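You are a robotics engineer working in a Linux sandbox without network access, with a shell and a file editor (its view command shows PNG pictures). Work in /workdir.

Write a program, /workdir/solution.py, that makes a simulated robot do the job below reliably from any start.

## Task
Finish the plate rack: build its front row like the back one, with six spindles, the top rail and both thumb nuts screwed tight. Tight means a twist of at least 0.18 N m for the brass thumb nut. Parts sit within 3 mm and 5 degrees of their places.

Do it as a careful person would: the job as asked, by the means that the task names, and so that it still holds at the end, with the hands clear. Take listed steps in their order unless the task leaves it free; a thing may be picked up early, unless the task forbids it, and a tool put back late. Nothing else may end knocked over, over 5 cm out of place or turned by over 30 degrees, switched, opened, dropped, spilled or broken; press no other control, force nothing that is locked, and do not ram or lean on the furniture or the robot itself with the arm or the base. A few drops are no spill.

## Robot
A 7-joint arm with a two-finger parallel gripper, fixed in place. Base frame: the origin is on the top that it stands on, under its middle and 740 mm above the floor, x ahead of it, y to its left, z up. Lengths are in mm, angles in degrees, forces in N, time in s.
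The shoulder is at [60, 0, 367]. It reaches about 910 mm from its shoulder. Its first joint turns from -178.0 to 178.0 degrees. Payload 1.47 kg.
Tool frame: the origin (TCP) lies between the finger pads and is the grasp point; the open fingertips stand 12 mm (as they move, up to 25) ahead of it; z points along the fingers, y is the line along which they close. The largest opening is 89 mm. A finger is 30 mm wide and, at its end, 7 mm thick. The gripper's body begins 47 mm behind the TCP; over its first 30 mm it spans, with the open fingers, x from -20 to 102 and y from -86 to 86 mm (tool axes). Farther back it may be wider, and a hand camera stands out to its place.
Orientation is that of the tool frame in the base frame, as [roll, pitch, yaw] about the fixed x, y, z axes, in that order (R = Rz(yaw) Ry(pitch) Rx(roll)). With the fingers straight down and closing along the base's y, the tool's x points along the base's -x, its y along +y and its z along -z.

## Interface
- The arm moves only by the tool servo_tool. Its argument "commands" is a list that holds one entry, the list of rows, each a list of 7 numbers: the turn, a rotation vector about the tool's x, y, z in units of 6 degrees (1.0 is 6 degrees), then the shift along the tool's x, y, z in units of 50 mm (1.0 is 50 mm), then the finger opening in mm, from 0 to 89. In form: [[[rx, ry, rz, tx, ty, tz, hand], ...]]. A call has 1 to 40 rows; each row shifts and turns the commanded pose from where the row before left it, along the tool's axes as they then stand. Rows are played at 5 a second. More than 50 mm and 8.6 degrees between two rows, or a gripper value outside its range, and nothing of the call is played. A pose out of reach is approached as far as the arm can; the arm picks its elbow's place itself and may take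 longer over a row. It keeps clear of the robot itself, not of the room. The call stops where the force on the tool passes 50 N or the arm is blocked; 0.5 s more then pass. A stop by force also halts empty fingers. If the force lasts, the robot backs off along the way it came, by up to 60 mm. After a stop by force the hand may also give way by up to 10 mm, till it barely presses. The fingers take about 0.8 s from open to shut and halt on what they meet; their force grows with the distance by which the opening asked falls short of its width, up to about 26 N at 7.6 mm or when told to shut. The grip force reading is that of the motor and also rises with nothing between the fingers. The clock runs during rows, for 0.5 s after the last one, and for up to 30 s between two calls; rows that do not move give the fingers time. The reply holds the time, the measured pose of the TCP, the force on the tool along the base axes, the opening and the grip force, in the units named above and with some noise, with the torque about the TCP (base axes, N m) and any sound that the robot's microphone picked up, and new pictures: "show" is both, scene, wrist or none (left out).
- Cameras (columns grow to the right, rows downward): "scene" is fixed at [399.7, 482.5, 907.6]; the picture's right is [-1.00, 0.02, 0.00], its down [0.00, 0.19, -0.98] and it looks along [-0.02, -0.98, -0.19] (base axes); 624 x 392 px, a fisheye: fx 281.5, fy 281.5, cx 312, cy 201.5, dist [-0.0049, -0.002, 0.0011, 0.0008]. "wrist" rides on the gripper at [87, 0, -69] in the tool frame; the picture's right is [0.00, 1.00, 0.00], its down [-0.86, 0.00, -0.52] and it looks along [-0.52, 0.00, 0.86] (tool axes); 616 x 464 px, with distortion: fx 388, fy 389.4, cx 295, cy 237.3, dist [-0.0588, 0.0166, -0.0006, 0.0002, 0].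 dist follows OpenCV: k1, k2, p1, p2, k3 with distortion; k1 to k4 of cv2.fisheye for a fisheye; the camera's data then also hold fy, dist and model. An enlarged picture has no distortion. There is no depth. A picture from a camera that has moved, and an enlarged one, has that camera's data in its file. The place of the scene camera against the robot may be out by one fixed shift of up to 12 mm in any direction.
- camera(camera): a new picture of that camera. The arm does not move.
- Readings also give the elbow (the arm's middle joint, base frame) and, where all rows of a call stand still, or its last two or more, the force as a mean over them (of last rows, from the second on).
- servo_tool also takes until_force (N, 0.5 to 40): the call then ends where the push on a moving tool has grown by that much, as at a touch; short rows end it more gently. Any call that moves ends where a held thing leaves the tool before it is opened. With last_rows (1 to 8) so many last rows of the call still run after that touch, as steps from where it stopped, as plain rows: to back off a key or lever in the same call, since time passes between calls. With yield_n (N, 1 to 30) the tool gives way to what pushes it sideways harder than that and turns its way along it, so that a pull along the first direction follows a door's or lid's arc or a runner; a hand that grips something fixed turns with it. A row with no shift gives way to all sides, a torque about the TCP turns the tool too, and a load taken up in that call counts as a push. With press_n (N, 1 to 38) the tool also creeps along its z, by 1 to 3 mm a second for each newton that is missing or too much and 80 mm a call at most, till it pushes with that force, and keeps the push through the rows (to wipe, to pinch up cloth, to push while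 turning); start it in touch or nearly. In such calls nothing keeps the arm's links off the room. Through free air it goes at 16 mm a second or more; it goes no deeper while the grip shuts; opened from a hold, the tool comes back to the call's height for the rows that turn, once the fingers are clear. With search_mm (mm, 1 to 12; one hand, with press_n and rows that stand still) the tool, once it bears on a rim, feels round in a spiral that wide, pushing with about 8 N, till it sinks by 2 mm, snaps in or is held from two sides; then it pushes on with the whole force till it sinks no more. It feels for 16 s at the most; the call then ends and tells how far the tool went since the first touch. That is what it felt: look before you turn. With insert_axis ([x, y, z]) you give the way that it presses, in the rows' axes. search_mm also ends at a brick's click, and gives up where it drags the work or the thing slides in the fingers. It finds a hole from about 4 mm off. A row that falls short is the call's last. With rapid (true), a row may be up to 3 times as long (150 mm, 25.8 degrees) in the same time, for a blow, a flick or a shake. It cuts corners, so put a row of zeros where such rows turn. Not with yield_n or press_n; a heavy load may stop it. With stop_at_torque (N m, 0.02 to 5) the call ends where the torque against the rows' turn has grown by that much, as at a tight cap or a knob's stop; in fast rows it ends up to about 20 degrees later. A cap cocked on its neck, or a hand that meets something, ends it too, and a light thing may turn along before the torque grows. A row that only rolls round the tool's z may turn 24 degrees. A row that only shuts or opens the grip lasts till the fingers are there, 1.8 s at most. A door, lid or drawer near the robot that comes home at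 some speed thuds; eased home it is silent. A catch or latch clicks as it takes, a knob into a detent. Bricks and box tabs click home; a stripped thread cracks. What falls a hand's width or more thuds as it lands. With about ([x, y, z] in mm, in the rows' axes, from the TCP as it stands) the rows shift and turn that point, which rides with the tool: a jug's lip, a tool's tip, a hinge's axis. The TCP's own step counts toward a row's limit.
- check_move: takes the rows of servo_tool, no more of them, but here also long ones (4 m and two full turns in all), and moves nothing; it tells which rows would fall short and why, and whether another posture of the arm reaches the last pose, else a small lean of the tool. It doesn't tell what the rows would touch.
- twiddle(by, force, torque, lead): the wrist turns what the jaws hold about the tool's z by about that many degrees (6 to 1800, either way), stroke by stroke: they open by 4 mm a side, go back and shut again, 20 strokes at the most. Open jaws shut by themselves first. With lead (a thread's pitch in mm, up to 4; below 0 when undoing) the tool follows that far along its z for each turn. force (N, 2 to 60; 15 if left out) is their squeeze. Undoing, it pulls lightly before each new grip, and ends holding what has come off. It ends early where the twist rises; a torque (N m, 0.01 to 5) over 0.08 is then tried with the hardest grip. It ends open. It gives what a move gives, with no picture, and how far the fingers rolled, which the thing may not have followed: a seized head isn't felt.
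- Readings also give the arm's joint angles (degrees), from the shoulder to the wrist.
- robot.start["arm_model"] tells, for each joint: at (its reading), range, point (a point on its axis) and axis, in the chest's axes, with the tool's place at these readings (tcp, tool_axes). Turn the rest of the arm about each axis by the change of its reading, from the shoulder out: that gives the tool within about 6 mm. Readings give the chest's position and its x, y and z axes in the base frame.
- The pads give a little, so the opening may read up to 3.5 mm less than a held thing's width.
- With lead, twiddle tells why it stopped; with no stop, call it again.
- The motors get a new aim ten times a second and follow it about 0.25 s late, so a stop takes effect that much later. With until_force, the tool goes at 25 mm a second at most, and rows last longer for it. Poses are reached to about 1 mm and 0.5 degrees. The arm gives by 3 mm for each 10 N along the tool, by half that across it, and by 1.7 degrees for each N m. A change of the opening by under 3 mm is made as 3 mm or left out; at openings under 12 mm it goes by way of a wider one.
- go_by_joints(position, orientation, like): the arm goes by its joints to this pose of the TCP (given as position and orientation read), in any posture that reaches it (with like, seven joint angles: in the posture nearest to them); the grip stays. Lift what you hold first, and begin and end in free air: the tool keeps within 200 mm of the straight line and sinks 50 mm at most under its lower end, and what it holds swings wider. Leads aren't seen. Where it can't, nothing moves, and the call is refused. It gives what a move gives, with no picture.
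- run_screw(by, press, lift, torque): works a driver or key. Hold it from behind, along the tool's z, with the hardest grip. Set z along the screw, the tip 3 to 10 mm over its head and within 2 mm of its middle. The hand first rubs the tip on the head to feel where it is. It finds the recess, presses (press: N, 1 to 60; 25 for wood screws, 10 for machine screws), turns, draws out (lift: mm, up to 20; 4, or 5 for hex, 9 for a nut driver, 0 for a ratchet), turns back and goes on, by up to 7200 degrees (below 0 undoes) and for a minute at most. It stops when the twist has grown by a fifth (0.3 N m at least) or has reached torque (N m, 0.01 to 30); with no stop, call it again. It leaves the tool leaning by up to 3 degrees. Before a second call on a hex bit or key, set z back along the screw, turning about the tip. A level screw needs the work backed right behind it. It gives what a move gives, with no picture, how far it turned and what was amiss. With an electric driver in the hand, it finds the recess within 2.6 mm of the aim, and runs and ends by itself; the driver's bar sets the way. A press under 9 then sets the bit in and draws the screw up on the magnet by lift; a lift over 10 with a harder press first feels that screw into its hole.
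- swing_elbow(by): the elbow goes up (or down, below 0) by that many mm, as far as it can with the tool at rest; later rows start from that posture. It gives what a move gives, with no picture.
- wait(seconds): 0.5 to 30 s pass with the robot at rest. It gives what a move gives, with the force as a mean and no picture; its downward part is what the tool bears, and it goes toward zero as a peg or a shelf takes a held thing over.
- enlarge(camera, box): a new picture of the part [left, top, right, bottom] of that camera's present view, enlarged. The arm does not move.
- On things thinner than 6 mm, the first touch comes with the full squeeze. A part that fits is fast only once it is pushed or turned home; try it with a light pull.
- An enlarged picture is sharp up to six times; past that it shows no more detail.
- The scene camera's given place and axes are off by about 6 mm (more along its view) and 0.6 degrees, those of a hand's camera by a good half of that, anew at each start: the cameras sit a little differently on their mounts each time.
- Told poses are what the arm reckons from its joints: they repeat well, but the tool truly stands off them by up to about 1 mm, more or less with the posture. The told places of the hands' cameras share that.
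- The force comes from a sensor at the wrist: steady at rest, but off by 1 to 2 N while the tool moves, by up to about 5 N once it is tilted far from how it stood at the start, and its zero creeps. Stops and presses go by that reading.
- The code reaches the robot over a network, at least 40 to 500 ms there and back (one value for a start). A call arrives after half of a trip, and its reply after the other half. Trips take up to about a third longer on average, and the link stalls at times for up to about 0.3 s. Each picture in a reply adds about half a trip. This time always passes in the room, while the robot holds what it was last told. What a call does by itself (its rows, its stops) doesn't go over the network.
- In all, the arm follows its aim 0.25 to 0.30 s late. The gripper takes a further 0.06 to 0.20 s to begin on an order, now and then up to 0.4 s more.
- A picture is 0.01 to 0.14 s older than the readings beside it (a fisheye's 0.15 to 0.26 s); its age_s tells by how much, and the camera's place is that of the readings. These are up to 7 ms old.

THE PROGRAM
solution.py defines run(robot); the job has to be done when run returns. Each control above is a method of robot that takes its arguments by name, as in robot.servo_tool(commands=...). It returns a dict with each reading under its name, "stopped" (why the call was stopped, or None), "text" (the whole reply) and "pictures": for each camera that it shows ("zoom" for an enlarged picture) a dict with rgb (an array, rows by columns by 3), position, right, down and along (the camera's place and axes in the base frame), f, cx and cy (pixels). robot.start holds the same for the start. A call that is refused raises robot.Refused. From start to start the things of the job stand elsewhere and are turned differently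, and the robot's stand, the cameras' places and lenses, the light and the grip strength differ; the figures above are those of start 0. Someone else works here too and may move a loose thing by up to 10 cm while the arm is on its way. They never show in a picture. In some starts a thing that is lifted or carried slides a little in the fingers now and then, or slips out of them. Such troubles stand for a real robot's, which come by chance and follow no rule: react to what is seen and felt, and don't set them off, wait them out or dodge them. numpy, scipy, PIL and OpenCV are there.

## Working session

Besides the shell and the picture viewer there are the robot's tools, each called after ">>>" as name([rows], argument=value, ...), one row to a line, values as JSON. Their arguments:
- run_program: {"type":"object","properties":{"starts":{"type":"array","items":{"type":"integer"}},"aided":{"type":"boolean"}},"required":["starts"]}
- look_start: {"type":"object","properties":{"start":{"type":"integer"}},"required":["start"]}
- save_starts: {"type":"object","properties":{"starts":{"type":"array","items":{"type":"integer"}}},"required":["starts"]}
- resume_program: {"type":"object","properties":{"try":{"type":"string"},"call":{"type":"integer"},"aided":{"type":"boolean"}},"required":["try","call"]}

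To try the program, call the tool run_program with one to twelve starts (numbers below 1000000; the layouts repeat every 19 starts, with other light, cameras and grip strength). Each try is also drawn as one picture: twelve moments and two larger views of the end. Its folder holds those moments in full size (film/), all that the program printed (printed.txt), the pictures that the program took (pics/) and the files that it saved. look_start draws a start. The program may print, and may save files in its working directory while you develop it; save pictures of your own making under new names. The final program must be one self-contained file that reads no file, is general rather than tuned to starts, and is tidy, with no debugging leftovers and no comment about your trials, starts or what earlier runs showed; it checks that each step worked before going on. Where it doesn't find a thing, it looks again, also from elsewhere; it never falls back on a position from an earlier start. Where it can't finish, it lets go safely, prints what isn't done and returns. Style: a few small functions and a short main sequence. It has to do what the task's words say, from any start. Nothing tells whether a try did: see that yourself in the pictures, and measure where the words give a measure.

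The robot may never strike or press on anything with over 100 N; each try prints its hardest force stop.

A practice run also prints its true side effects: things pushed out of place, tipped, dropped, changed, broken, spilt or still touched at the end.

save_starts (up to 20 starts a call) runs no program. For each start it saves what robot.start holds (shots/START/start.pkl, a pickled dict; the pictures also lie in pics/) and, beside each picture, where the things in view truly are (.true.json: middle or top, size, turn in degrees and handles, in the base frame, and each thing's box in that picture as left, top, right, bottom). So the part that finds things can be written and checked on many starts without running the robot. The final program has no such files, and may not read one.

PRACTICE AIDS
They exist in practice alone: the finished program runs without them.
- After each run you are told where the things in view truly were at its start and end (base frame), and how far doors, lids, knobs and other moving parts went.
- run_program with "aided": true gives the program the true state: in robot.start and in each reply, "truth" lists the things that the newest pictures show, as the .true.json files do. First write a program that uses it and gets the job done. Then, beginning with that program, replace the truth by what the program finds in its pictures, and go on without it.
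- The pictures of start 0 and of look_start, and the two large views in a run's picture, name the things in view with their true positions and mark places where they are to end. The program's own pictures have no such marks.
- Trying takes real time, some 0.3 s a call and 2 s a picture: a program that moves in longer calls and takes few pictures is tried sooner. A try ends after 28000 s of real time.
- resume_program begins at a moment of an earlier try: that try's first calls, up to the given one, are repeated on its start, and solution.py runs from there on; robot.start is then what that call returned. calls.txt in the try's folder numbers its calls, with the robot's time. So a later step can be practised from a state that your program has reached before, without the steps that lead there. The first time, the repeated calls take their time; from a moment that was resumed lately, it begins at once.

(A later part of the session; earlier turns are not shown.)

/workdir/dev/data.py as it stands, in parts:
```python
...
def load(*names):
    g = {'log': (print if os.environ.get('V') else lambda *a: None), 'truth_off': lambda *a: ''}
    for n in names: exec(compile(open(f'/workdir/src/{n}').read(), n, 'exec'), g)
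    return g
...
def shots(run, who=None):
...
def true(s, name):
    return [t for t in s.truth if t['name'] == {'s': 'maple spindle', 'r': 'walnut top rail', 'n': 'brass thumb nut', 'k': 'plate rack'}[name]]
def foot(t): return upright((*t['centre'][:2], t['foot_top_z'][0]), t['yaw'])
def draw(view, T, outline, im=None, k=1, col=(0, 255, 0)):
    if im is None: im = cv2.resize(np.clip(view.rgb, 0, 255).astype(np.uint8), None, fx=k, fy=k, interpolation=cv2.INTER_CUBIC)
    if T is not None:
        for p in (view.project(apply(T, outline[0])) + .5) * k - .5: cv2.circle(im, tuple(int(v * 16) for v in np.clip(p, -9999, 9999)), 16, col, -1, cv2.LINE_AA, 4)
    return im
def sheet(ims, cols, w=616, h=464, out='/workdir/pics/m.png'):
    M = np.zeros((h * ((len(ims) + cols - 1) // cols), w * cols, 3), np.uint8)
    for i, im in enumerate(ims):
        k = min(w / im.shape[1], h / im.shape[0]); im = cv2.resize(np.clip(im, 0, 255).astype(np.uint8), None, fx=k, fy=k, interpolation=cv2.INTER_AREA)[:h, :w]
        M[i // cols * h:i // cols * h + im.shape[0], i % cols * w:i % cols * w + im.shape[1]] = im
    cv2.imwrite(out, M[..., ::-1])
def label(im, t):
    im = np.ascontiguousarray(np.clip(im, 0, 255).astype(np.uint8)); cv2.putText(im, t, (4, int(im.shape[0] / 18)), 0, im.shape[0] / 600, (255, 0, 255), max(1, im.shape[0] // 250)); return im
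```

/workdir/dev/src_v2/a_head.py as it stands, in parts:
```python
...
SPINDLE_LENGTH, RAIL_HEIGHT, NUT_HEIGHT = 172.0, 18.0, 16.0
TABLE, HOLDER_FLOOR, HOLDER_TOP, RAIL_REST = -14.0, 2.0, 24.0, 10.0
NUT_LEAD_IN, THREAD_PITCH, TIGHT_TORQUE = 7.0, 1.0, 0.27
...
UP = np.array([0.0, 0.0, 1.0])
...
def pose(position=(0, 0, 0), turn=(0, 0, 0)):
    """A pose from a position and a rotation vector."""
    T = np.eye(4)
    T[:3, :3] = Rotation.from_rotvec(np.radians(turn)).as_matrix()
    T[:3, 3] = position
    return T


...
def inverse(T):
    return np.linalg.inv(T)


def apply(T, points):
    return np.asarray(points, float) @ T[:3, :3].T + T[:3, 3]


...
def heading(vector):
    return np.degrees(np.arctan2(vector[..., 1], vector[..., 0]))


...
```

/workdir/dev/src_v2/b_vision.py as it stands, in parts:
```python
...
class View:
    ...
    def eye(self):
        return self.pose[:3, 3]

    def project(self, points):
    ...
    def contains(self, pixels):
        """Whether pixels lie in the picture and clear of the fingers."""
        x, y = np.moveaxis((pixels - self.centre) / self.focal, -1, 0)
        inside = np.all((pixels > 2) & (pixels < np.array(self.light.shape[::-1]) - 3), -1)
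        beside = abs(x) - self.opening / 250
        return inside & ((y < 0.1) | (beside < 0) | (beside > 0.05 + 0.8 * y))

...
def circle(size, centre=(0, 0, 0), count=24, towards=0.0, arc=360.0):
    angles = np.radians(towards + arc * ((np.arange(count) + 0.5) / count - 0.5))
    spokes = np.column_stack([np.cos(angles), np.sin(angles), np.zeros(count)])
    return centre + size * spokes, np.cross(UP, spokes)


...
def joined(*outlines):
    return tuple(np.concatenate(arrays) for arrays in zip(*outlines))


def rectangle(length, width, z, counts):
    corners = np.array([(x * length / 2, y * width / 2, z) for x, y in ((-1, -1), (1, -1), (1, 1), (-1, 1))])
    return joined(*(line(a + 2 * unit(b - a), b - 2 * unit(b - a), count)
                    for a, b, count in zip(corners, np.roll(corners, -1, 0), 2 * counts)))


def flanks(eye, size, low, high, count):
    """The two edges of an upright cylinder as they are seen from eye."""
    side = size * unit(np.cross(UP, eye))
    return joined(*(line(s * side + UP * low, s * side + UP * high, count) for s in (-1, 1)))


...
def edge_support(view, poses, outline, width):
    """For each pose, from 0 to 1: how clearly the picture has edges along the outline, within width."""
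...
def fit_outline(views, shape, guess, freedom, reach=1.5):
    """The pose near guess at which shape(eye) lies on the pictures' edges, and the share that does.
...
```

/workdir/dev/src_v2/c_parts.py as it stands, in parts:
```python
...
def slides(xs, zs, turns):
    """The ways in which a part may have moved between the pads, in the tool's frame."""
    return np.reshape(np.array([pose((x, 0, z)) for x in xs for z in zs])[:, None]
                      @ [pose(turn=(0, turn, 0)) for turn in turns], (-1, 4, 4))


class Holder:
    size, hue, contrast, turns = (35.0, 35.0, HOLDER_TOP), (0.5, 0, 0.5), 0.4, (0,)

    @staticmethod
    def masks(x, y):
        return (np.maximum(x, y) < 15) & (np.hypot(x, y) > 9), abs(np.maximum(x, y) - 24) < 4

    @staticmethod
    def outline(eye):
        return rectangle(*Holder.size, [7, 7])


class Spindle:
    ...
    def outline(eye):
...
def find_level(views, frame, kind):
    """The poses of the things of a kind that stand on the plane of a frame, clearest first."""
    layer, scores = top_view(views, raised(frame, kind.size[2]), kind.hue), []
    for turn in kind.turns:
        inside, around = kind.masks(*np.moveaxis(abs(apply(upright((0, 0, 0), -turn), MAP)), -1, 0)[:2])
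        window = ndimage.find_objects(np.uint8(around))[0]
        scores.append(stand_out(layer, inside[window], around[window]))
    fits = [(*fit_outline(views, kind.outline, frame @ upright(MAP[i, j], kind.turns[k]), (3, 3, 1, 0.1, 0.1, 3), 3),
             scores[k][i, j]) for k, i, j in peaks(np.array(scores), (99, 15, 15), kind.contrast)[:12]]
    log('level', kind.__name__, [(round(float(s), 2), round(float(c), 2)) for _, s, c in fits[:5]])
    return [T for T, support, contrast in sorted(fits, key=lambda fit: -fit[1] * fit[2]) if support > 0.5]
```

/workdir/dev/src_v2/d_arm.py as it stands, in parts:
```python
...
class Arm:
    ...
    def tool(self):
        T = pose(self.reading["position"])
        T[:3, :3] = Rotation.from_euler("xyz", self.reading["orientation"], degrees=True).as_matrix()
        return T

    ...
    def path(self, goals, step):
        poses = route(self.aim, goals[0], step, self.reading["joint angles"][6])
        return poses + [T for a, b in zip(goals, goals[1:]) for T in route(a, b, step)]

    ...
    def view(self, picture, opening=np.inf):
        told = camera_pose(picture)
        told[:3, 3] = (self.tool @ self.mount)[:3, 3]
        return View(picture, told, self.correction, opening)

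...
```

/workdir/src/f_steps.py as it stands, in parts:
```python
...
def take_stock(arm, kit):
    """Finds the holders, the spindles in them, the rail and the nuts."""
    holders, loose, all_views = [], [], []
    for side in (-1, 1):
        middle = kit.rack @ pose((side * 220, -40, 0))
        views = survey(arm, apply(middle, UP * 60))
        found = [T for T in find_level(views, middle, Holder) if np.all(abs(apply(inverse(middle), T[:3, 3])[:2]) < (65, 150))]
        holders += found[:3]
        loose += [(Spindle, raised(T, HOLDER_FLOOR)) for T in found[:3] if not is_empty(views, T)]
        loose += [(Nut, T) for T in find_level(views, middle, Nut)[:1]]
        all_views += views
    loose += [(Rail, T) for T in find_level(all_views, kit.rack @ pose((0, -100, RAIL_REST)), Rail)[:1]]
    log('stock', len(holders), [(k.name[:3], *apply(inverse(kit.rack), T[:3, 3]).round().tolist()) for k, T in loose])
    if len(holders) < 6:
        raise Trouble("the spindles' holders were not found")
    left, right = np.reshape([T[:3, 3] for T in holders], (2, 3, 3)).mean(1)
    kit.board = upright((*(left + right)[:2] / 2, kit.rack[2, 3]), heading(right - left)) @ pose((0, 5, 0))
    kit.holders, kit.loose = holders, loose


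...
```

>>> run_program(starts=[22,23,24,25], aided=true)

```text
start 22: the program ran to its end; ended at 44 s after 28 calls; force stops 0; side effects: none; picture: runs/021_start22/film.png
truly, at the start (base frame, mm): plate rack middle [351.0, 426.0, 111.0], turned -93.0 degrees; maple spindle middle [289.0, 670.0, 100.0], turned -93.0 degrees; maple spindle middle [359.0, 666.0, 100.0], turned -93.0 degrees; maple spindle middle [429.0, 663.0, 100.0], turned -93.0 degrees; maple spindle middle [263.0, 191.0, 100.0], turned -93.0 degrees; maple spindle middle [332.0, 187.0, 100.0], turned -93.0 degrees; maple spindle middle [402.0, 183.0, 100.0], turned -93.0 degrees; walnut top rail middle [196.0, 435.0, 33.0], turned -93.0 degrees; brass thumb nut middle [214.0, 674.0, 22.0], turned -93.0 degrees; brass thumb nut middle [188.0, 195.0, 22.0], turned -93.0 degrees; plate rack kit board middle [316.0, 428.0, 19.0], turned -93.0 degrees
truly, at the end (base frame, mm): plate rack middle [351.0, 426.0, 111.0], turned -93.0 degrees; maple spindle middle [289.0, 670.0, 100.0], turned -93.0 degrees; maple spindle middle [359.0, 666.0, 100.0], turned -93.0 degrees; maple spindle middle [429.0, 663.0, 100.0], turned -93.0 degrees; maple spindle middle [263.0, 191.0, 100.0], turned -93.0 degrees; maple spindle middle [332.0, 187.0, 100.0], turned -93.0 degrees; maple spindle middle [402.0, 183.0, 100.0], turned -93.0 degrees; walnut top rail middle [196.0, 435.0, 33.0], turned -93.0 degrees; brass thumb nut middle [214.0, 674.0, 22.0], turned -93.0 degrees; brass thumb nut middle [188.0, 195.0, 22.0], turned -93.0 degrees; plate rack kit board middle [316.0, 428.0, 19.0], turned -93.0 degrees
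<run_path>.Trouble: the spindle is out of reach
end 28 43.7

start 23: the program ran to its end; ended at 250 s after 163 calls; force stops 0; side effects: none; picture: runs/021_start23/film.png
truly, at the start (base frame, mm): plate rack middle [583.0, 180.0, 231.0], turned 91.0 degrees; maple spindle middle [661.0, -59.0, 220.0], turned 91.0 degrees; maple spindle middle [591.0, -60.0, 220.0], turned 91.0 degrees; maple spindle middle [521.0, -61.0, 220.0], turned 91.0 degrees; maple spindle middle [655.0, 421.0, 220.0], turned 91.0 degrees; maple spindle middle [585.0, 420.0, 220.0], turned 91.0 degrees; maple spindle middle [515.0, 419.0, 220.0], turned 91.0 degrees; walnut top rail middle [738.0, 182.0, 153.0], turned 91.0 degrees; brass thumb nut middle [736.0, -58.0, 142.0], turned 91.0 degrees; brass thumb nut middle [730.0, 422.0, 142.0], turned 91.0 degrees
truly, at the end (base frame, mm): plate rack middle [583.0, 180.0, 231.0], turned 91.0 degrees; maple spindle middle [644.0, 118.0, 224.0], turned 91.0 degrees; maple spindle middle [643.0, 160.0, 224.0], turned 122.0 degrees; maple spindle middle [644.0, 76.0, 224.0], turned 133.0 degrees; maple spindle middle [655.0, 421.0, 220.0], turned 91.0 degrees; maple spindle middle [643.0, 202.0, 224.0], turned 77.0 degrees; maple spindle middle [515.0, 419.0, 220.0], turned 91.0 degrees; walnut top rail middle [738.0, 182.0, 153.0], turned 91.0 degrees; brass thumb nut middle [736.0, -58.0, 142.0], turned 91.0 degrees; brass thumb nut middle [730.0, 422.0, 142.0], turned 91.0 degrees; plate rack kit board middle [618.0, 180.0, 139.0], turned 91.0 degrees
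<run_path>.Trouble: the spindle is out of reach
end 163 249.9

start 24: the program ran to its end; ended at 248 s after 168 calls; force stops 0; side effects: plate spindle3 is still touched; picture: runs/021_start24/film.png
truly, at the start (base frame, mm): plate rack middle [401.0, -331.0, 111.0], turned 180.0 degrees; maple spindle middle [641.0, -257.0, 100.0], turned 180.0 degrees; maple spindle middle [641.0, -327.0, 100.0], turned 180.0 degrees; maple spindle middle [641.0, -397.0, 100.0], turned 180.0 degrees; maple spindle middle [161.0, -255.0, 100.0], turned 180.0 degrees; maple spindle middle [161.0, -325.0, 100.0], turned 180.0 degrees; maple spindle middle [161.0, -395.0, 100.0], turned 180.0 degrees; walnut top rail middle [401.0, -176.0, 33.0], turned 180.0 degrees; brass thumb nut middle [641.0, -182.0, 22.0], turned 180.0 degrees; brass thumb nut middle [161.0, -180.0, 22.0], turned 180.0 degrees; plate rack kit board middle [401.0, -296.0, 19.0], turned 180.0 degrees
truly, at the end (base frame, mm): plate rack middle [401.0, -331.0, 111.0], turned 180.0 degrees; maple spindle middle [464.0, -271.0, 104.0], turned 165.0 degrees; maple spindle middle [422.0, -271.0, 104.0], turned 91.0 degrees; maple spindle middle [518.0, -263.0, 135.0], turned 167.0 degrees; maple spindle middle [161.0, -255.0, 100.0], turned 180.0 degrees; maple spindle middle [161.0, -325.0, 100.0], turned 180.0 degrees; maple spindle middle [161.0, -395.0, 100.0], turned 180.0 degrees; walnut top rail middle [401.0, -176.0, 33.0], turned 180.0 degrees; brass thumb nut middle [641.0, -182.0, 22.0], turned 180.0 degrees; brass thumb nut middle [161.0, -180.0, 22.0], turned 180.0 degrees; plate rack kit board middle [401.0, -296.0, 19.0], turned 180.0 degrees
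<run_path>.Trouble: the spindle does not go into its place
end 168 248.0

start 25: the program ran to its end; ended at 58 s after 31 calls; force stops 0; side effects: none; picture: runs/021_start25/film.png
truly, at the start (base frame, mm): plate rack middle [351.0, 406.0, 111.0], turned -90.0 degrees; maple spindle middle [277.0, 646.0, 100.0], turned -90.0 degrees; maple spindle middle [347.0, 646.0, 100.0], turned -90.0 degrees; maple spindle middle [417.0, 646.0, 100.0], turned -90.0 degrees; maple spindle middle [274.0, 166.0, 100.0], turned -90.0 degrees; maple spindle middle [344.0, 166.0, 100.0], turned -90.0 degrees; maple spindle middle [414.0, 166.0, 100.0], turned -90.0 degrees; walnut top rail middle [196.0, 407.0, 33.0], turned -90.0 degrees; brass thumb nut middle [202.0, 647.0, 22.0], turned -90.0 degrees; brass thumb nut middle [199.0, 167.0, 22.0], turned -90.0 degrees; plate rack kit board middle [316.0, 406.0, 19.0], turned -90.0 degrees
truly, at the end (base frame, mm): plate rack middle [351.0, 406.0, 111.0], turned -90.0 degrees; maple spindle middle [277.0, 646.0, 100.0], turned -90.0 degrees; maple spindle middle [347.0, 646.0, 100.0], turned -90.0 degrees; maple spindle middle [417.0, 646.0, 100.0], turned -90.0 degrees; maple spindle middle [274.0, 166.0, 100.0], turned -90.0 degrees; walnut top rail middle [196.0, 407.0, 33.0], turned -90.0 degrees; brass thumb nut middle [202.0, 647.0, 22.0], turned -90.0 degrees; brass thumb nut middle [199.0, 167.0, 22.0], turned -90.0 degrees; plate rack kit board middle [316.0, 406.0, 19.0], turned -90.0 degrees; cup hinge middle [570.0, 785.0, 22.0], turned -95.0 degrees; cup hinge middle [620.0, 783.0, 22.0], turned -88.0 degrees; cup hinge middle [567.0, 858.0, 22.0], turned -92.0 degrees; cup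 hinge middle [619.0, 861.0, 22.0], turned -89.0 degrees; cup hinge middle [672.0, 787.0, 22.0], turned -87.0 degrees; cup hinge tray middle [620.0, 860.0, 15.0], turned -90.0 degrees; bored cabinet door middle [325.0, 1000.0, 10.0], turned -90.0 degrees
<run_path>.Trouble: the spindle is not where it was
end 31 57.7
```

```bash
cd /workdir && for s in 22 23 24 25; do echo == $s; grep -v "^  \|level" runs/021_start$s/log.txt | cut -c1-170 | tail -70; done
```

```text
== 22
[13 24s] calib [9, 11, 10, 12, 10] 0.08 [-0.1  3.5  2.6] [ 0.4  0.1 -0.1]
[28 44s] stock 6 [('spi', -240.0, 64.0, 4.0), ('spi', -240.0, -5.0, 3.0), ('spi', -240.0, -74.0, 4.0), ('thu', -240.0, -150.0, 0.0), ('spi', 240.0, 64.0, 4.0), ('spi', 24
[28 44s] option spindle 38.73 r 727.0 lean 0.0 x 3.0 span 653.0 [-0. 82. -5.]
[28 44s] option spindle 38.84 r 727.0 lean 0.0 x 3.0 span 653.0 [-0. 82. 10.]
[28 44s] option spindle 39.25 r 727.0 lean 0.0 x 3.0 span 653.0 [ -0.  82. -20.]
[28 44s] option spindle 39.55 r 727.0 lean 0.0 x 2.0 span 653.0 [-0. 82. 25.]
[28 44s] option spindle 40.35 r 727.0 lean 0.0 x 3.0 span 653.0 [ -0.  82. -35.]
[28 44s] option spindle 40.85 r 728.0 lean 0.0 x 1.0 span 653.0 [-0. 82. 40.]
[28 44s] option spindle 42.0 r 728.0 lean -0.0 x 3.0 span 654.0 [ -0.  82. -50.]
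[28 44s] option spindle 42.68 r 728.0 lean 0.0 x 1.0 span 654.0 [-0. 82. 55.]
[28 44s] option spindle 44.14 r 729.0 lean -0.0 x 2.0 span 655.0 [ -0.  82. -65.]
[28 44s] option spindle 44.96 r 729.0 lean 0.0 x -0.0 span 655.0 [-0. 82. 70.]
[28 44s] option spindle 46.66 r 729.0 lean -0.0 x 2.0 span 655.0 [ -0.  82. -80.]
[28 44s] option spindle 47.58 r 730.0 lean 0.0 x -1.0 span 656.0 [-0. 82. 85.]
[28 44s] EXC le "solution.py", line 1025, in run
<run_path>.Trouble: the spindle is out of reach

== 23
[13 26s] calib [10, 11, 9, 10, 10] 0.1 [-5.9  3.5 -1.8] [-0.2 -0.4 -0. ]
[26 45s] stock 6 [('spi', -240.0, -74.0, 4.0), ('spi', -240.0, -5.0, 4.0), ('spi', -240.0, 64.0, 4.0), ('thu', -240.0, -150.0, 1.0), ('spi', 241.0, -5.0, 3.0), ('spi', 24
[26 45s] option spindle 0.03 r 529.0 lean -5.0 x 0.0 span 512.0 [-1. 70. -6.]
[31 55s] hover spindle 0.52 [1.4 0.2 0. ]
[34 62s] GRIP 9.186883576340684 -5.393479616316842 -5.768629830479029
[36 64s] carry [-240.   -6.   39.] true-seen [-1.7 -0.1 -4.5] tilt 0
[38 66s] carry [-228.   -5.   38.] true-seen [-1.6 -0.7 -4.1] tilt 0
[40 69s] carry [-161.   -5.   37.] true-seen [-2.1 -0.6 -3.9] tilt 0
[42 71s] carry [-91.  -8.  37.] true-seen [-2.2 -1.5 -3.4] tilt 0
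[44 74s] carry [-21.  -1.  38.] true-seen [-2.2 -1.1 -3.4] tilt 0
[46 77s] carry [ -9. -52.  37.] true-seen [-2.2 -1.4 -4.1] tilt 0
[49 77s] held spindle 0.59 [-0.1 -0.4  0.1] [-0.3 -0.5  0. ] true-seen [-1.5 -1.  -4.2] tilt 0
[51 85s] lowered spindle 4.3 [-0.1, -0.1, 1.1]
[55 87s] held spindle 0.6 [ 1.8 -0.1 -0.2] [-0.1 -0.8  0. ] true-seen [-1.3 -0.7 -3.2] tilt 0
[57 95s] lowered spindle 4.1 [0.4, -0.1, 1.0]
[61 97s] held spindle 0.51 [ 1.6 -0.4  0.3] [-0.1 -0.6  0. ] true-seen [-0.5 -0.2 -4. ] tilt 1
[66 106s] lowered spindle 22.1 [0.3, -0.5, 0.7]
[70 108s] held spindle 0.59 [ 1.   0.6 -0.3] [ 0.2 -0.5  0. ] true-seen [-0.9 -0.4 -3.9] tilt 0
[74 116s] lowered spindle 21.9 [0.1, -0.1, 1.1]
[78 118s] held spindle 0.64 [-1.1  0.3 -0.4] [0.1 0.1 0. ] true-seen [-0.1  0.  -2.7] tilt 1
[83 130s] lowered spindle 3.4 [0.8, -1.0, 1.5]
[85 133s] option spindle 0.15 r 605.0 lean -10.0 x 2.0 span 589.0 [ -8.  80. -47.]
[89 137s] hover spindle 0.53 [ 2.1  0.  -0. ]
[92 144s] GRIP 7.104293678804908 -10.152350990918524 2.821421888201245
[94 146s] carry [-238.  -75.   38.] true-seen [-1.5 -1.1 -3.4] tilt 0
[96 148s] carry [-226.  -56.   38.] true-seen [-1.2 -1.3 -3.4] tilt 0
[98 151s] carry [-194.    1.   36.] true-seen [-1.4 -1.3 -3.7] tilt 0
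[100 154s] carry [-130.   -3.   37.] true-seen [-1.6 -1.  -3.4] tilt 0
[102 157s] carry [-64.  -1.  37.] true-seen [-1.4 -1.7 -3.7] tilt 0
[104 159s] carry [-53. -49.  36.] true-seen [-1.2 -1.2 -3.7] tilt 0
[107 159s] held spindle 0.61 [-0.1  0.3 -0.2] [ 0.2 -0.7  0. ] true-seen [-0.4 -0.4 -3.5] tilt 0
[109 167s] lowered spindle 3.5 [0.5, -0.8, 0.9]
[111 171s] option spindle 0.2 r 465.0 lean 19.0 x 0.0 span 343.0 [-4. 32. 10.]
[115 176s] hover spindle 0.67 [-1.3 -0.6  0. ]
[119 184s] GRIP 10.979113433446308 19.188157777115123 -1.1861178546041646
[121 186s] carry [-240.   66.   38.] true-seen [-1.4 -0.1 -4. ] tilt 0
[123 188s] carry [-222.   37.   37.] true-seen [-0.5 -0.2 -4. ] tilt 0
[125 191s] carry [-173.   -0.   36.] true-seen [-0.9 -0.3 -5.5] tilt 0
[127 194s] carry [-105.    0.   36.] true-seen [-0.4 -1.2 -5.3] tilt 0
[129 197s] carry [-93. -52.  36.] true-seen [-0.6 -0.3 -5.3] tilt 0
[132 197s] held spindle 0.67 [-0.2 -0.3 -3.2] [ 0. -0.  0.] true-seen [-0.5  0.1 -2. ] tilt 0
[137 210s] lowered spindle 2.3 [0.8, -0.4, 1.0]
[139 213s] option spindle 3.41 r 670.0 lean -0.0 x -2.0 span 618.0 [ 0. 77. -6.]
[143 218s] hover spindle 0.59 [ 0.3  0.1 -0. ]
[146 225s] GRIP 20 0 -3
[148 227s] carry [241.  -5.  37.] true-seen [-0.6 -2.  -3. ] tilt 0
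[150 230s] carry [173.  -3.  34.] true-seen [-0.8 -0.7 -3.1] tilt 1
[152 233s] carry [107.  -6.  34.] true-seen [-0.5 -1.6 -3.1] tilt 1
[154 236s] carry [43. -1. 34.] true-seen [-0.7 -1.2 -3.1] tilt 1
[156 238s] carry [ 33. -53.  34.] true-seen [-0.8 -1.3 -3. ] tilt 1
[159 238s] held spindle 0.53 [ 0.2 -1.4 -0.6] [-0.5 -1.  -0. ] true-seen [ 0.   0.  -2.4] tilt 1
[161 247s] lowered spindle 2.7 [0.3, -0.3, 0.9]
[163 250s] option spindle 28.11 r 728.0 lean -10.0 x 0.0 span 636.0 [  5.  73. 151.]
[163 250s] option spindle 29.12 r 728.0 lean -10.0 x -0.0 span 639.0 [  -6.   75. -144.]
[163 250s] option spindle 32.92 r 728.0 lean -10.0 x 0.0 span 633.0 [  -4.   71. -160.]
[163 250s] option spindle 36.24 r 728.0 lean -10.0 x 0.0 span 643.0 [  7.  78. 135.]
[163 250s] option spindle 41.73 r 728.0 lean -10.0 x 0.0 span 632.0 [  2.  70. 167.]
[163 250s] option spindle 45.72 r 728.0 lean -10.0 x -0.0 span 646.0 [  -8.   81. -129.]
[163 250s] option spindle 62.77 r 728.0 lean -10.0 x 0.0 span 631.0 [  -1.   70. -176.]
[163 250s] option spindle 65.53 r 728.0 lean -10.0 x 0.0 span 652.0 [  9.  87. 120.]
[163 250s] option spindle 86.06 r 728.0 lean -10.0 x -0.0 span 656.0 [  -9.   88. -114.]
[163 250s] option spindle 124.64 r 728.0 lean -10.0 x 0.0 span 663.0 [ 10.  90. 105.]
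[163 250s] option spindle 162.09 r 728.0 lean -10.0 x -0.0 span 668.0 [-10.  91. -99.]
[163 250s] option spindle 228.49 r 728.0 lean -10.0 x 0.0 span 675.0 [10. 92. 90.]
[163 250s] EXC le "solution.py", line 1025, in run
<run_path>.Trouble: the spindle is out of reach

== 24
[17 32s] calib [11, 11, 10, 11, 11] 0.16 [-2.6  3.1  1.1] [0.2 0.  0.4]
[33 57s] stock 6 [('spi', -240.0, -5.0, 4.0), ('spi', -240.0, -74.0, 4.0), ('spi', -240.0, 65.0, 3.0), ('thu', -240.0, -150.0, 1.0), ('spi', 240.0, -5.0, 3.0), ('spi', 24
[33 57s] option spindle 0.38 r 670.0 lean 18.0 x -2.0 span 522.0 [-1. 30.  2.]
[38 66s] hover spindle 0.71 [-0.8 -0.2  0. ]
[42 74s] GRIP -0.16585612944602346 17.95091836513064 2.904989816676519
[44 76s] carry [-239.   -5.   37.] true-seen [ 0.3  1.1 -3.6] tilt 0
[46 78s] carry [-232.   -5.   36.] true-seen [-0.1  0.3 -3.1] tilt 0
[48 81s] carry [-210.   -3.   35.] true-seen [-0.3  0.6 -3. ] tilt 0
[50 84s] carry [-173.    2.   35.] true-seen [ 0.2  1.  -2.5] tilt 1
[52 87s] carry [-107.    5.   35.] true-seen [-0.  -0.  -2.5] tilt 1
[54 90s] carry [-44.   1.  35.] true-seen [ 0.3  0.6 -3.2] tilt 1
[56 92s] carry [-34. -53.  35.] true-seen [ 0.2  0.2 -3.3] tilt 1
[59 92s] held spindle 0.84 [ 1.   0.1 -2.1] [ 0.1 -0.5 -0. ] true-seen [ 0.4  0.4 -1.2] tilt 1
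[62 102s] lowered spindle 1.4 [0.2, 0.1, 1.1]
[64 105s] option spindle 0.01 r 632.0 lean -0.0 x 3.0 span 559.0 [ 0. 54.  7.]
[68 111s] hover spindle 0.6 [-0.1  1.  -0.1]
[72 119s] GRIP 20 0 -3
[74 121s] carry [-240.  -75.   38.] true-seen [-0.8  0.7 -3.5] tilt 0
[76 123s] carry [-235.  -66.   37.] true-seen [-0.3  0.7 -2.8] tilt 0
[78 126s] carry [-201.   -8.   36.] true-seen [-0.9  0.7 -2.7] tilt 1
[80 129s] carry [-139.    4.   36.] true-seen [-0.4  0.4 -3.3] tilt 1
[82 131s] carry [-73.   1.  36.] true-seen [-0.4  0.8 -2.8] tilt 1
[84 134s] carry [-73. -69.  36.] true-seen [-0.4  1.1 -3.3] tilt 1
[87 134s] held spindle 0.77 [-0.  -0.2 -3.7] [ 0.1 -1.   0. ] true-seen [1.  0.2 0.3] tilt 1
[89 142s] lowered spindle -0.4 [0.0, -0.1, 1.0]
[91 146s] option spindle 2.4 r 700.0 lean 0.0 x 3.0 span 626.0 [-0. 68. -4.]
[95 150s] hover spindle 0.64 [-2.4 -0.6 -0.1]
[98 157s] GRIP 20 0 -3
[100 159s] carry [-237.   64.   37.] true-seen [ 2.3 -0.7 -2.8] tilt 0
[102 161s] carry [-225.   45.   37.] true-seen [ 1.9 -0.5 -2.6] tilt 0
[104 164s] carry [-182.    0.   35.] true-seen [ 1.6 -0.9 -2.1] tilt 0
[106 167s] carry [-113.   -1.   36.] true-seen [ 1.8 -0.9 -2.7] tilt 0
[108 170s] carry [-114.  -71.   36.] true-seen [ 2.2 -2.  -2.4] tilt 0
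[111 170s] held spindle 0.49 [ 0.6 -0.4  0.5] [-0.2  0.1 -0. ] true-seen [ 1.7 -1.4 -2.9] tilt 0
[116 179s] lowered spindle 20.8 [0.3, 0.0, 0.3]
[120 181s] held spindle 0.55 [3.  0.2 0.3] [ 0.1 -0.8 -0. ] true-seen [-0.5  0.1 -3.3] tilt 0
[125 193s] lowered spindle 3.6 [0.3, -0.1, 1.1]
[129 195s] held spindle 0.56 [ 2.6 -0.3  1.7] [-0.2 -0.4 -0. ] true-seen [-1.   1.4 -5.1] tilt 1
[131 202s] lowered spindle 5.3 [-0.1, 0.1, 1.1]
[135 204s] held spindle 0.61 [ 0.2 -0.3 -0.6] [-0.  -0.1 -0. ] true-seen [-0.8  1.5 -3.9] tilt 0
[140 212s] lowered spindle 22.5 [0.1, -0.4, 1.2]
[144 214s] held spindle 0.6 [-2.   0.6 -0.5] [ 0.2  0.6 -0. ] true-seen [-1.3  1.4 -3.6] tilt 1
[146 219s] lowered spindle 19.4 [-0.6, 0.4, 0.3]
[150 221s] held spindle 0.65 [ 2.1 -0.   1.2] [-0.1 -0.4 -0. ] true-seen [-2.   2.1 -5.5] tilt 1
[153 230s] lowered spindle 5.5 [0.4, 0.4, 1.0]
[157 232s] held spindle 0.55 [-0.2 -0.6 -1.2] [-0.2 -0.7 -0. ] true-seen [ 0.1 -0.4 -4. ] tilt 2
[160 238s] lowered spindle 22.4 [-0.1, 0.3, 1.0]
[164 240s] held spindle 0.57 [-0.3  0.1 -3. ] [ 0.2 -1.3  0. ] true-seen [ 1.9 -0.9 -1. ] tilt 1
[167 246s] lowered spindle 19.2 [-0.1, 0.3, 1.1]
[168 248s] EXC  recent call last):
<run_path>.Trouble: the spindle does not go into its place

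== 25
[15 29s] calib [10, 10, 11, 11, 12] 0.12 [-2.7 -0.7  2.1] [-0.3  0.1 -0. ]
[27 48s] stock 6 [('spi', -240.0, -75.0, 2.0), ('spi', -240.0, -6.0, 2.0), ('spi', -241.0, 64.0, 3.0), ('thu', -240.0, -151.0, -0.0), ('spi', 240.0, -5.0, 3.0), ('spi', 2
[27 48s] option spindle 0.6 r 709.0 lean -20.0 x 0.0 span 606.0 [-23.  57. -96.]
[31 58s] hover spindle 0.48 [-0.3  0.3  0. ]
[31 58s] EXC t recent call last):
<run_path>.Trouble: the spindle is not where it was
```

```bash
cd /workdir && python - <<'E'
import sys; sys.path.insert(0,'dev')
from data import *
for run in sorted(glob.glob('runs/021*'))+sorted(glob.glob('runs/018*')):
    D=pickle.load(open(run+'/calls.pkl','rb'))
    kit=[c['kit'] for c in D['calls'] if c.get('kit') and c['kit']['holders']]
    if not kit: continue
    kit=kit[0]
    tr=[c['r']['truth'] for c in D['calls'] if c['r'].get('truth')]
    rack=[t for T in tr for t in T if t['name']=='plate rack'][0]
    sp=[t for T in tr for t in T if t['name']=='maple spindle'][0]
    print(run, kit['rack'][:3,3]-np.array([*rack['centre'][:2],rack['foot_top_z'][0]]), np.array([h[2,3] for h in kit['holders']])-rack['foot_top_z'][0], np.array(sp['foot_top_z'])-rack['foot_top_z'][0])
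print(rack); print(sp)
E
```

```text
runs/021_start23 [ 0.32 -0.23 -0.34] [ 1.53  2.    1.84  0.8  -0.53 -1.89] [  0. 172.]
runs/021_start24 [-0.24 -0.37 -0.39] [1.17 1.16 1.   1.11 1.39 1.53] [  0. 172.]
runs/021_start25 [-0.6   0.11 -0.94] [-0.49 -0.83 -0.37 -0.38 -0.17  0.24] [  0. 172.]
{'name': 'plate rack', 'centre': [351.0, 406.0, 111.0], 'size': [340.0, 170.0, 194.0], 'yaw': -90.0, 'tilt': 0, 'foot_top_z': [14.0, 208.0]}
{'name': 'maple spindle', 'centre': [277.0, 646.0, 100.0], 'size': [12.0, 12.0, 172.0], 'yaw': -90.0, 'tilt': 0, 'foot_top_z': [14.0, 186.0]}
```

```bash
cd /workdir && cat > dev/t19.py <<'E'
import sys; sys.path.insert(0,'dev')
from data import *
ims=[]
for run in sorted(glob.glob('runs/021*')):
    S=[s for s in shots(run) if 'take' in s.who or 'survey' in s.who]
    D=pickle.load(open(run+'/calls.pkl','rb'))
    kit=[c['kit'] for c in D['calls'] if c.get('kit') and c['kit']['holders']][-1:] 
    if not kit: continue
    kit=kit[0]; V=[s.load() for s in S]
    for h in kit['holders'][:3]:
        vs=[v for v in V if v.contains(v.project(apply(h,UP*24)))]
        out=[]
        for size in (33,34,35,36,37):
            T,sh=fit_outline(vs,lambda e:rectangle(size,size,24,[7,7]),h,(3,3,3,.1,.1,3),2)
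            out.append((size,round(T[2,3]-kit['rack'][2,3],1),round(sh,2)))
        print(run[-7:],len(vs),out)
    for s in S:
        if 'take' in s.who and len(ims)<8:
            v=s.load(); t=min(true(s,'s'),key=lambda t:np.linalg.norm(t['centre'][:2]-s.tool[:2,3])); T=foot(t)
            im=draw(v,T,Spindle.outline(apply(inverse(T),v.eye)),k=3); c=(v.project(apply(T,UP*130))*3).astype(int)
            ims.append(im[max(0,c[1]-450):c[1]+300,max(0,c[0]-200):c[0]+200])
sheet(ims,4,w=400,h=600)
E
rm -f pics/m.png; python dev/t19.py
```

```text
start23 5 [(33, np.float64(7.4), np.float64(0.39)), (34, np.float64(5.1), np.float64(0.51)), (35, np.float64(2.7), np.float64(0.67)), (36, np.float64(0.7), np.float64(0.85)), (37, np.float64(-0.7), np.float64(0.86))]
start23 7 [(33, np.float64(1.8), np.float64(0.51)), (34, np.float64(4.4), np.float64(0.56)), (35, np.float64(0.9), np.float64(0.71)), (36, np.float64(0.4), np.float64(0.88)), (37, np.float64(-0.1), np.float64(0.88))]
start23 7 [(33, np.float64(1.6), np.float64(0.53)), (34, np.float64(1.5), np.float64(0.49)), (35, np.float64(0.9), np.float64(0.7)), (36, np.float64(0.4), np.float64(0.81)), (37, np.float64(-0.1), np.float64(0.82))]
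start24 7 [(33, np.float64(3.8), np.float64(0.41)), (34, np.float64(2.4), np.float64(0.48)), (35, np.float64(0.5), np.float64(0.64)), (36, np.float64(-0.9), np.float64(0.88)), (37, np.float64(-1.4), np.float64(0.89))]
start24 7 [(33, np.float64(3.8), np.float64(0.42)), (34, np.float64(2.6), np.float64(0.49)), (35, np.float64(1.1), np.float64(0.74)), (36, np.float64(-0.7), np.float64(0.82)), (37, np.float64(-1.1), np.float64(0.84))]
start24 6 [(33, np.float64(-0.2), np.float64(0.49)), (34, np.float64(0.2), np.float64(0.47)), (35, np.float64(1.2), np.float64(0.67)), (36, np.float64(0.4), np.float64(0.79)), (37, np.float64(-0.7), np.float64(0.82))]
start25 3 [(33, np.float64(4.9), np.float64(0.31)), (34, np.float64(2.3), np.float64(0.45)), (35, np.float64(0.5), np.float64(0.64)), (36, np.float64(-1.2), np.float64(0.85)), (37, np.float64(-2.8), np.float64(0.86))]
start25 4 [(33, np.float64(5.5), np.float64(0.28)), (34, np.float64(4.3), np.float64(0.37)), (35, np.float64(0.7), np.float64(0.55)), (36, np.float64(-1.5), np.float64(0.81)), (37, np.float64(-3.0), np.float64(0.78))]
start25 4 [(33, np.float64(0.6), np.float64(0.46)), (34, np.float64(2.2), np.float64(0.4)), (35, np.float64(1.5), np.float64(0.64)), (36, np.float64(-0.6), np.float64(0.79)), (37, np.float64(-2.2), np.float64(0.74))]
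```

View /workdir/pics/m.png

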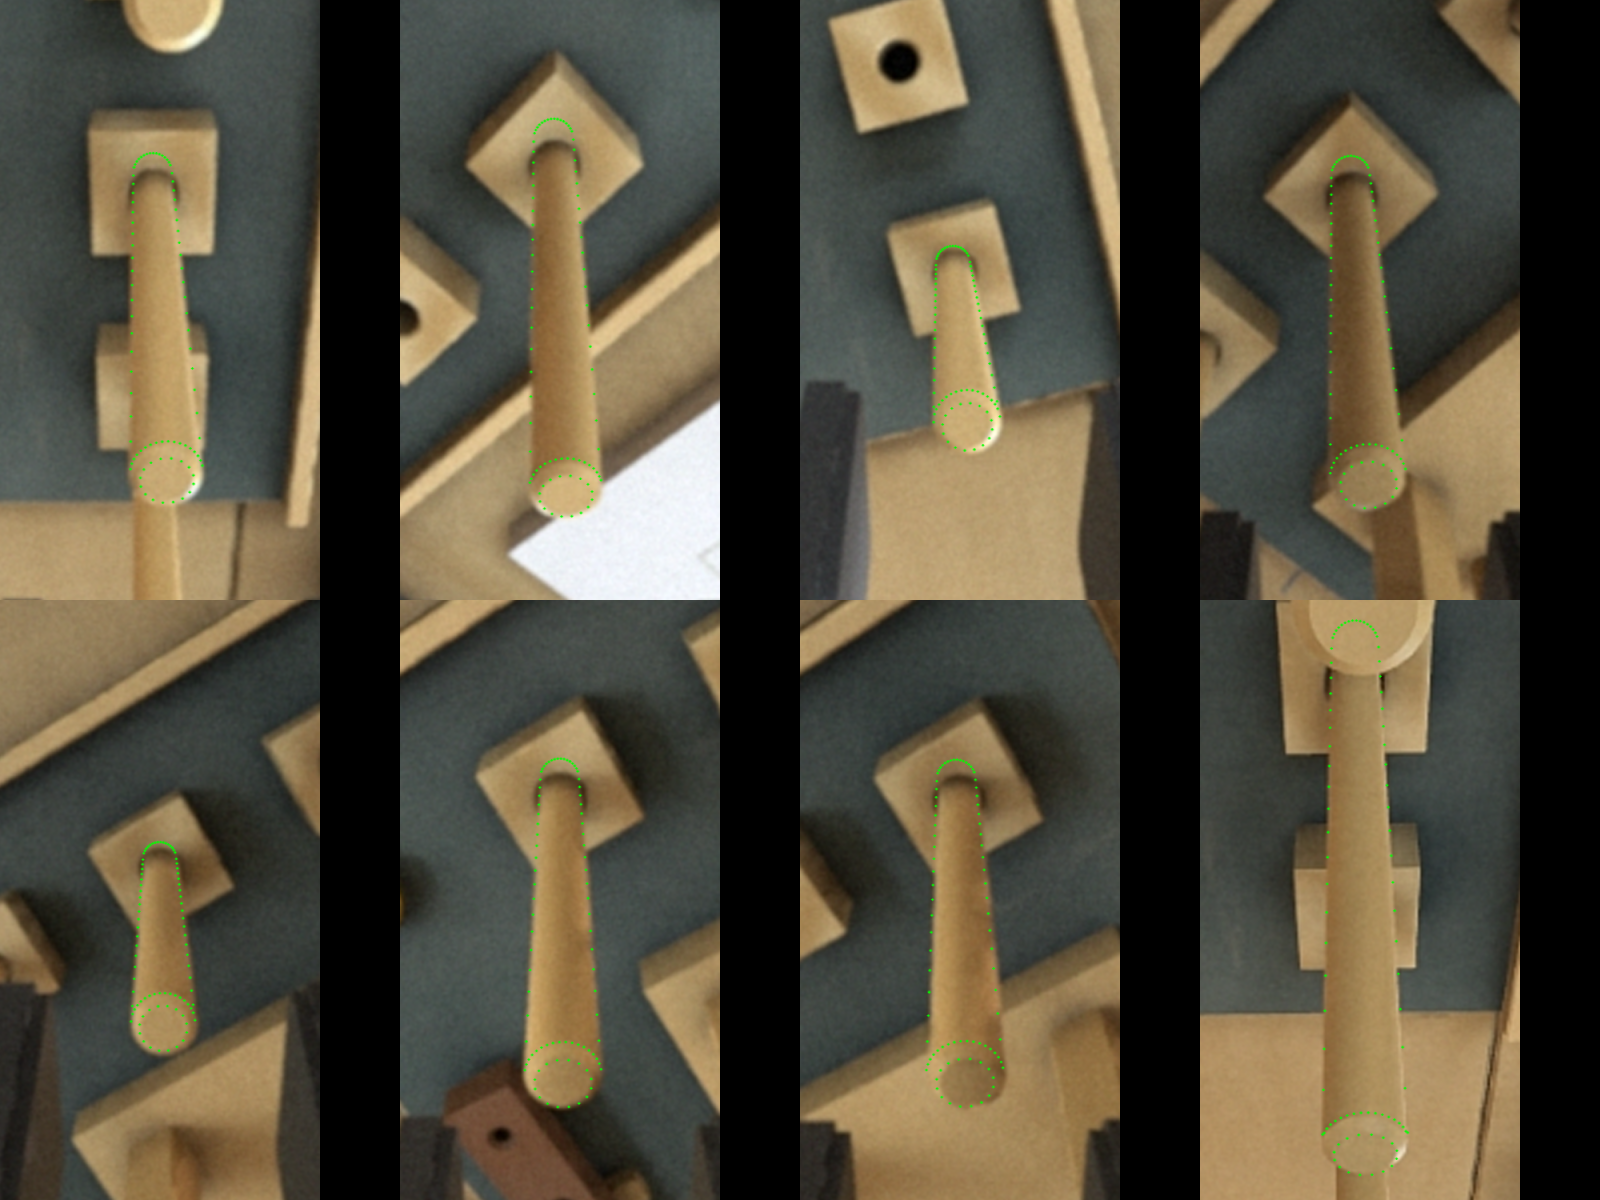

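```bash
cd /workdir && sed -i 's/TABLE, HOLDER_FLOOR, HOLDER_TOP, RAIL_REST = -14.0, 2.0, 24.0, 10.0/TABLE, HOLDER_TOP, RAIL_REST = -14.0, 24.0, 10.0/' src/a_head.py && sed -i 's/(35.0, 35.0, HOLDER_TOP)/(36.3, 36.3, HOLDER_TOP)/; s/(3, 3, 1, 0.1, 0.1, 3), 3)/(3, 3, 0.2, 0.1, 0.1, 3), 3)/' src/c_parts.py && sed -i 's/(Spindle, raised(T, HOLDER_FLOOR)) for T/(Spindle, T.copy()) for T/' src/f_steps.py
cat > dev/t20.py <<'E'
import sys; sys.path.insert(0,'dev')
from data import *
def cases():
    for run in sorted(glob.glob('runs/021*')):
        D=pickle.load(open(run+'/calls.pkl','rb')); ex=D['extra'] or {}
        for s in shots(run):
            if s.n in ex:
                T=s.tool@ex[s.n]; c=apply(T,UP*86); t=min(true(s,'s'),key=lambda t:np.linalg.norm(t['centre']-c))
                yield s,pose(t['centre']-c)@T
def shaft(eye): return flanks(eye,6.0,44,128,20)
def end(eye,z,outward):
    facing=(eye[2]-z)*outward/(np.hypot(*eye[:2])+1)
    face=circle(4.4,(0,0,z),16,heading(eye),360 if facing>0.15 else 120)
    shoulder=circle(6.0,(0,0,z-2.5*outward),16,heading(eye),150)
    return joined(*([shoulder] if facing<-1 else [face] if facing<0.15 else [face,shoulder]))
TILTS=slides(range(-10,11,2),[0],np.arange(-26,26.1,1))
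def search(view,tool,held):
    P=tool@TILTS@held; eye=lambda T:apply(inverse(T),view.eye)
    sup=edge_support(view,P,shaft(eye(tool@held)),0.5)
    T,sh=fit_outline([view],shaft,P[np.argmax(sup)],(3,1,0.01,.4,3,.01),1.2)
    D=np.array([T@pose((0,0,-d)) for d in np.arange(-4,44,0.5)])
    top=edge_support(view,D,end(eye(T),172,1),0.5); tip=edge_support(view,D,end(eye(T),0,-1),0.8)
    k=np.argmax(top+0.5*tip)
    T2,sh2=fit_outline([view],Spindle.outline,D[k],(2,1,2,.4,1.5,.1),1.5)
    return T,sh,D[np.argmax(top)],top.max(),T2,sh2
if __name__=='__main__':
  held0=inverse(Spindle.grips[0]); ims=[]
  for s,T in cases():
    v=s.load(); t0=time.time(); A,sh,B,tp,C,sh2=search(v,s.tool,held0)
    e=lambda X:apply(inverse(s.tool),[apply(X,(0,0,0)),apply(X,UP*172)])-apply(inverse(s.tool),[apply(T,(0,0,0)),apply(T,UP*172)])
    tilt=lambda X:np.degrees(np.arcsin((inverse(s.tool)@X)[0,2]))
    bad=abs(e(C)).max()>2.5
    print(s.run[-2:],s.n,f'tilt {tilt(T):.1f} shaft err {tilt(A)-tilt(T):.1f} sh {sh:.2f} top {tp:.2f}',e(B)[1].round(1),'final',e(C).round(1).ravel(),round(sh2,2),'BAD' if bad else '',round(time.time()-t0,2))
    if bad: ims.append(label(draw(v,C,Spindle.outline(apply(inverse(C),v.eye)),k=2)[:,400:800],f'{s.n}'))
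  if ims: sheet(ims[:10],5,w=380,h=880)
E
rm -f pics/m.png; python dev/t20.py
```

```text
23 36 tilt -5.4 shaft err -4.5 sh 0.75 top 0.15 [ -6.6   0.4 -13.2] final [ 7.6 -0.2 -8.4 -5.8  0.4 -6.6] 0.71 BAD 0.03
23 38 tilt -5.4 shaft err 2.0 sh 0.74 top 0.12 [ 3.  -0.4 -9.7] final [-1.8 -0.4  8.2  3.9 -0.4  7.7] 0.57 BAD 0.03
23 40 tilt -5.4 shaft err 2.6 sh 0.71 top 0.15 [ 5.3  0.6 -9.2] final [-1.8  0.7  8.8  5.4  0.6  8.3] 0.62 BAD 0.03
23 42 tilt -5.4 shaft err 3.3 sh 0.62 top 0.20 [ 4.6 -0.2 -3.2] final [-4.7 -0.1 22.5  5.  -0.  21.9] 0.43 BAD 0.03
23 44 tilt -5.4 shaft err 7.5 sh 0.57 top 0.16 [ 6.1  0.3 -5.1] final [-14.6   0.   -3.6   5.9   0.4  -4.4] 0.45 BAD 0.03
23 46 tilt -5.4 shaft err 6.0 sh 0.52 top 0.19 [ 5.7  0.2 -8.9] final [-11.7  -0.   -7.7   5.4   0.3  -8.5] 0.45 BAD 0.03
23 94 tilt -10.0 shaft err -2.8 sh 0.75 top 0.24 [-4.5  1.  -9.7] final [  3.6  -0.1 -10.9  -6.3   1.1  -8.8] 0.73 BAD 0.03
23 96 tilt -10.0 shaft err 1.3 sh 0.80 top 0.21 [  1.5   0.4 -11.2] final [ 0.2 -0.3  2.   2.3  0.4  1.6] 0.67  0.03
23 98 tilt -10.0 shaft err -2.5 sh 0.78 top 0.20 [-1.9  0.7 -2.7] final [  3.3  -0.5 -10.7  -4.    0.6  -9.3] 0.66 BAD 0.03
23 100 tilt -10.0 shaft err 6.5 sh 0.79 top 0.20 [ 10.    0.6 -11.7] final [-6.7  0.4 29.  12.6  0.6 26.7] 0.64 BAD 0.03
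23 102 tilt -10.0 shaft err 19.6 sh 0.48 top 0.13 [14.8  0.2 21. ] final [-41.8  -0.8  11.2  16.8   0.5  11. ] 0.38 BAD 0.03
23 104 tilt -10.0 shaft err 16.2 sh 0.65 top 0.13 [ 13.2   0.7 -14.7] final [-34.5  -0.8 -12.5  12.5   0.8 -14.3] 0.46 BAD 0.03
23 121 tilt 19.1 shaft err 5.6 sh 0.92 top 0.13 [8.5 0.1 5.1] final [-6.4 -0.6 -0.9  9.1  0.2  5.3] 0.46 BAD 0.03
23 123 tilt 19.1 shaft err 1.3 sh 0.85 top 0.18 [ 5.5  0.4 -5.7] final [-3.1 -0.2  6.7  0.3  0.4  7.9] 0.78 BAD 0.03
23 125 tilt 19.1 shaft err -0.5 sh 0.86 top 0.21 [ 0.6  0.8 -1.1] final [ 1.6  0.4 -0.9  0.8  0.7 -1.2] 0.76  0.03
23 127 tilt 19.1 shaft err 7.1 sh 0.84 top 0.16 [ 12.4  -0.3 -11. ] final [ -6.9  -0.7 -18.8  12.6  -0.1 -10.7] 0.45 BAD 0.03
23 129 tilt 19.1 shaft err 5.5 sh 0.66 top 0.17 [10.1  0.5 -9.2] final [ -5.1   0.1 -14.9  10.    0.7  -8.9] 0.48 BAD 0.03
23 148 tilt 0.0 shaft err 3.8 sh 0.79 top 0.11 [ 9.6 -1.4 -5.9] final [-4.6 -0.3 31.9  7.5 -1.3 32.3] 0.7 BAD 0.03
23 150 tilt 0.0 shaft err 5.4 sh 0.60 top 0.17 [ 8.   0.1 -5.4] final [-10.6   0.6  31.5   4.4   0.3  32.2] 0.59 BAD 0.03
23 152 tilt 0.0 shaft err 10.8 sh 0.57 top 0.11 [ 5.6 -0.8 22.3] final [-25.4  -0.2  19.7   5.8  -0.6  22.6] 0.45 BAD 0.03
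23 154 tilt 0.0 shaft err 1.5 sh 0.59 top 0.17 [ 2.1 -0.2 -1.6] final [-2.8  0.6  9.6  1.7 -0.   9.7] 0.52 BAD 0.03
23 156 tilt 0.0 shaft err 9.9 sh 0.57 top 0.13 [ 9.  -0.3 -5.6] final [-19.2   0.4  -7.6   8.4   0.2  -5.4] 0.47 BAD 0.03
24 44 tilt 18.0 shaft err 1.2 sh 0.92 top 0.24 [ 6.2  1.3 -6.1] final [ 2.8  0.6 -2.   4.   1.2 -1.6] 0.7 BAD 0.03
24 46 tilt 18.0 shaft err 1.3 sh 0.93 top 0.31 [ 6.4  0.3 -6.1] final [ 4.5 -0.3 -5.2  5.2  0.1 -5. ] 0.61 BAD 0.03
24 48 tilt 18.0 shaft err -1.1 sh 0.86 top 0.32 [-3.3 -0.2 14.8] final [ 3.7 -0.8 -2.7  2.7 -0.  -3. ] 0.81 BAD 0.03
24 50 tilt 18.0 shaft err -0.8 sh 0.85 top 0.31 [ 2.8 -0.4 -2.6] final [ 6.3 -1.  -7.   4.9 -0.3 -7.4] 0.76 BAD 0.03
24 52 tilt 18.0 shaft err 4.1 sh 0.73 top 0.31 [  8.7   0.  -12. ] final [ -2.   -0.7 -16.    9.    0.5 -12. ] 0.47 BAD 0.03
24 54 tilt 18.0 shaft err 4.8 sh 0.85 top 0.30 [ 9.9  0.1 -9.2] final [ -1.4  -0.4 -12.6   9.5   0.3  -8.6] 0.58 BAD 0.03
24 56 tilt 18.0 shaft err -1.1 sh 0.82 top 0.35 [-1.2  0.1  0.2] final [ 0.6 -0.3  1.5 -1.8  0.2  0.7] 0.74  0.03
24 74 tilt -0.4 shaft err 1.8 sh 0.92 top 0.27 [ 5.1  0.4 -3.9] final [-0.5  0.2 20.7  5.   0.4 20.8] 0.66 BAD 0.03
24 76 tilt -0.4 shaft err 1.8 sh 0.92 top 0.21 [ 4.7  0.7 -7.2] final [ 1.5  0.5 -1.9  3.   0.7 -1.9] 0.7 BAD 0.03
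24 78 tilt -0.4 shaft err 2.1 sh 0.72 top 0.23 [ 4.3  0.1 -6.9] final [-2.8 -0.2 13.6  3.7 -0.  13.7] 0.62 BAD 0.03
24 80 tilt -0.4 shaft err -2.3 sh 0.60 top 0.29 [-4.   0.3  0.9] final [ 2.8 -0.2 -6.1 -4.9  0.4 -5.9] 0.51 BAD 0.03
24 82 tilt -0.4 shaft err 7.8 sh 0.63 top 0.22 [ 8.5  0.3 -4.3] final [-13.8   1.4  -4.6   6.7   0.1  -3.5] 0.49 BAD 0.03
24 84 tilt -0.4 shaft err -1.9 sh 0.91 top 0.29 [-0.2  0.7 -1. ] final [ 5.3  0.1 -0.1 -0.6  0.9 -0. ] 0.52 BAD 0.03
24 100 tilt -0.1 shaft err 0.2 sh 0.83 top 0.27 [ 2.3  0.6 -6.5] final [ 3.1  0.2 -5.5  2.   0.6 -5.5] 0.74 BAD 0.03
24 102 tilt -0.1 shaft err -4.1 sh 0.84 top 0.28 [-3.9  0.7  2.3] final [ 7.4  0.4  2.1 -4.   0.8  2.4] 0.56 BAD 0.03
24 104 tilt -0.1 shaft err 7.7 sh 0.59 top 0.16 [11.2  0.3 -5.1] final [-12.6   1.    1.1  10.    0.8   2.6] 0.42 BAD 0.03
24 106 tilt -0.1 shaft err 3.6 sh 0.66 top 0.23 [ 3.6  0.6 -6.8] final [-10.5   1.3  38.    0.5   0.8  38.4] 0.47 BAD 0.03
24 108 tilt -0.1 shaft err 11.1 sh 0.61 top 0.19 [ 7.4  0.2 38.4] final [-21.6   0.3  15.8  10.8   0.1  18.9] 0.37 BAD 0.03
```

```bash
cd /workdir && rm -f pics/m.png && python - <<'E'
import sys; sys.path.insert(0,'dev')
from t20 import *
C=list(cases()); ims=[]
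for k in (0,4,8,10,14,17,19,24,31,33):
    s,T=C[k]; v=s.load(); im=np.clip(255*(v.rgb/255)**0.6,0,255)
    im=cv2.resize(im.astype(np.uint8),None,fx=2.5,fy=2.5,interpolation=cv2.INTER_CUBIC)
    ims.append(label(im[:,550:930],f'{s.run[-2:]} {s.n}'))
sheet(ims,5,w=330,h=700)
E
```

```text
(no output)
```

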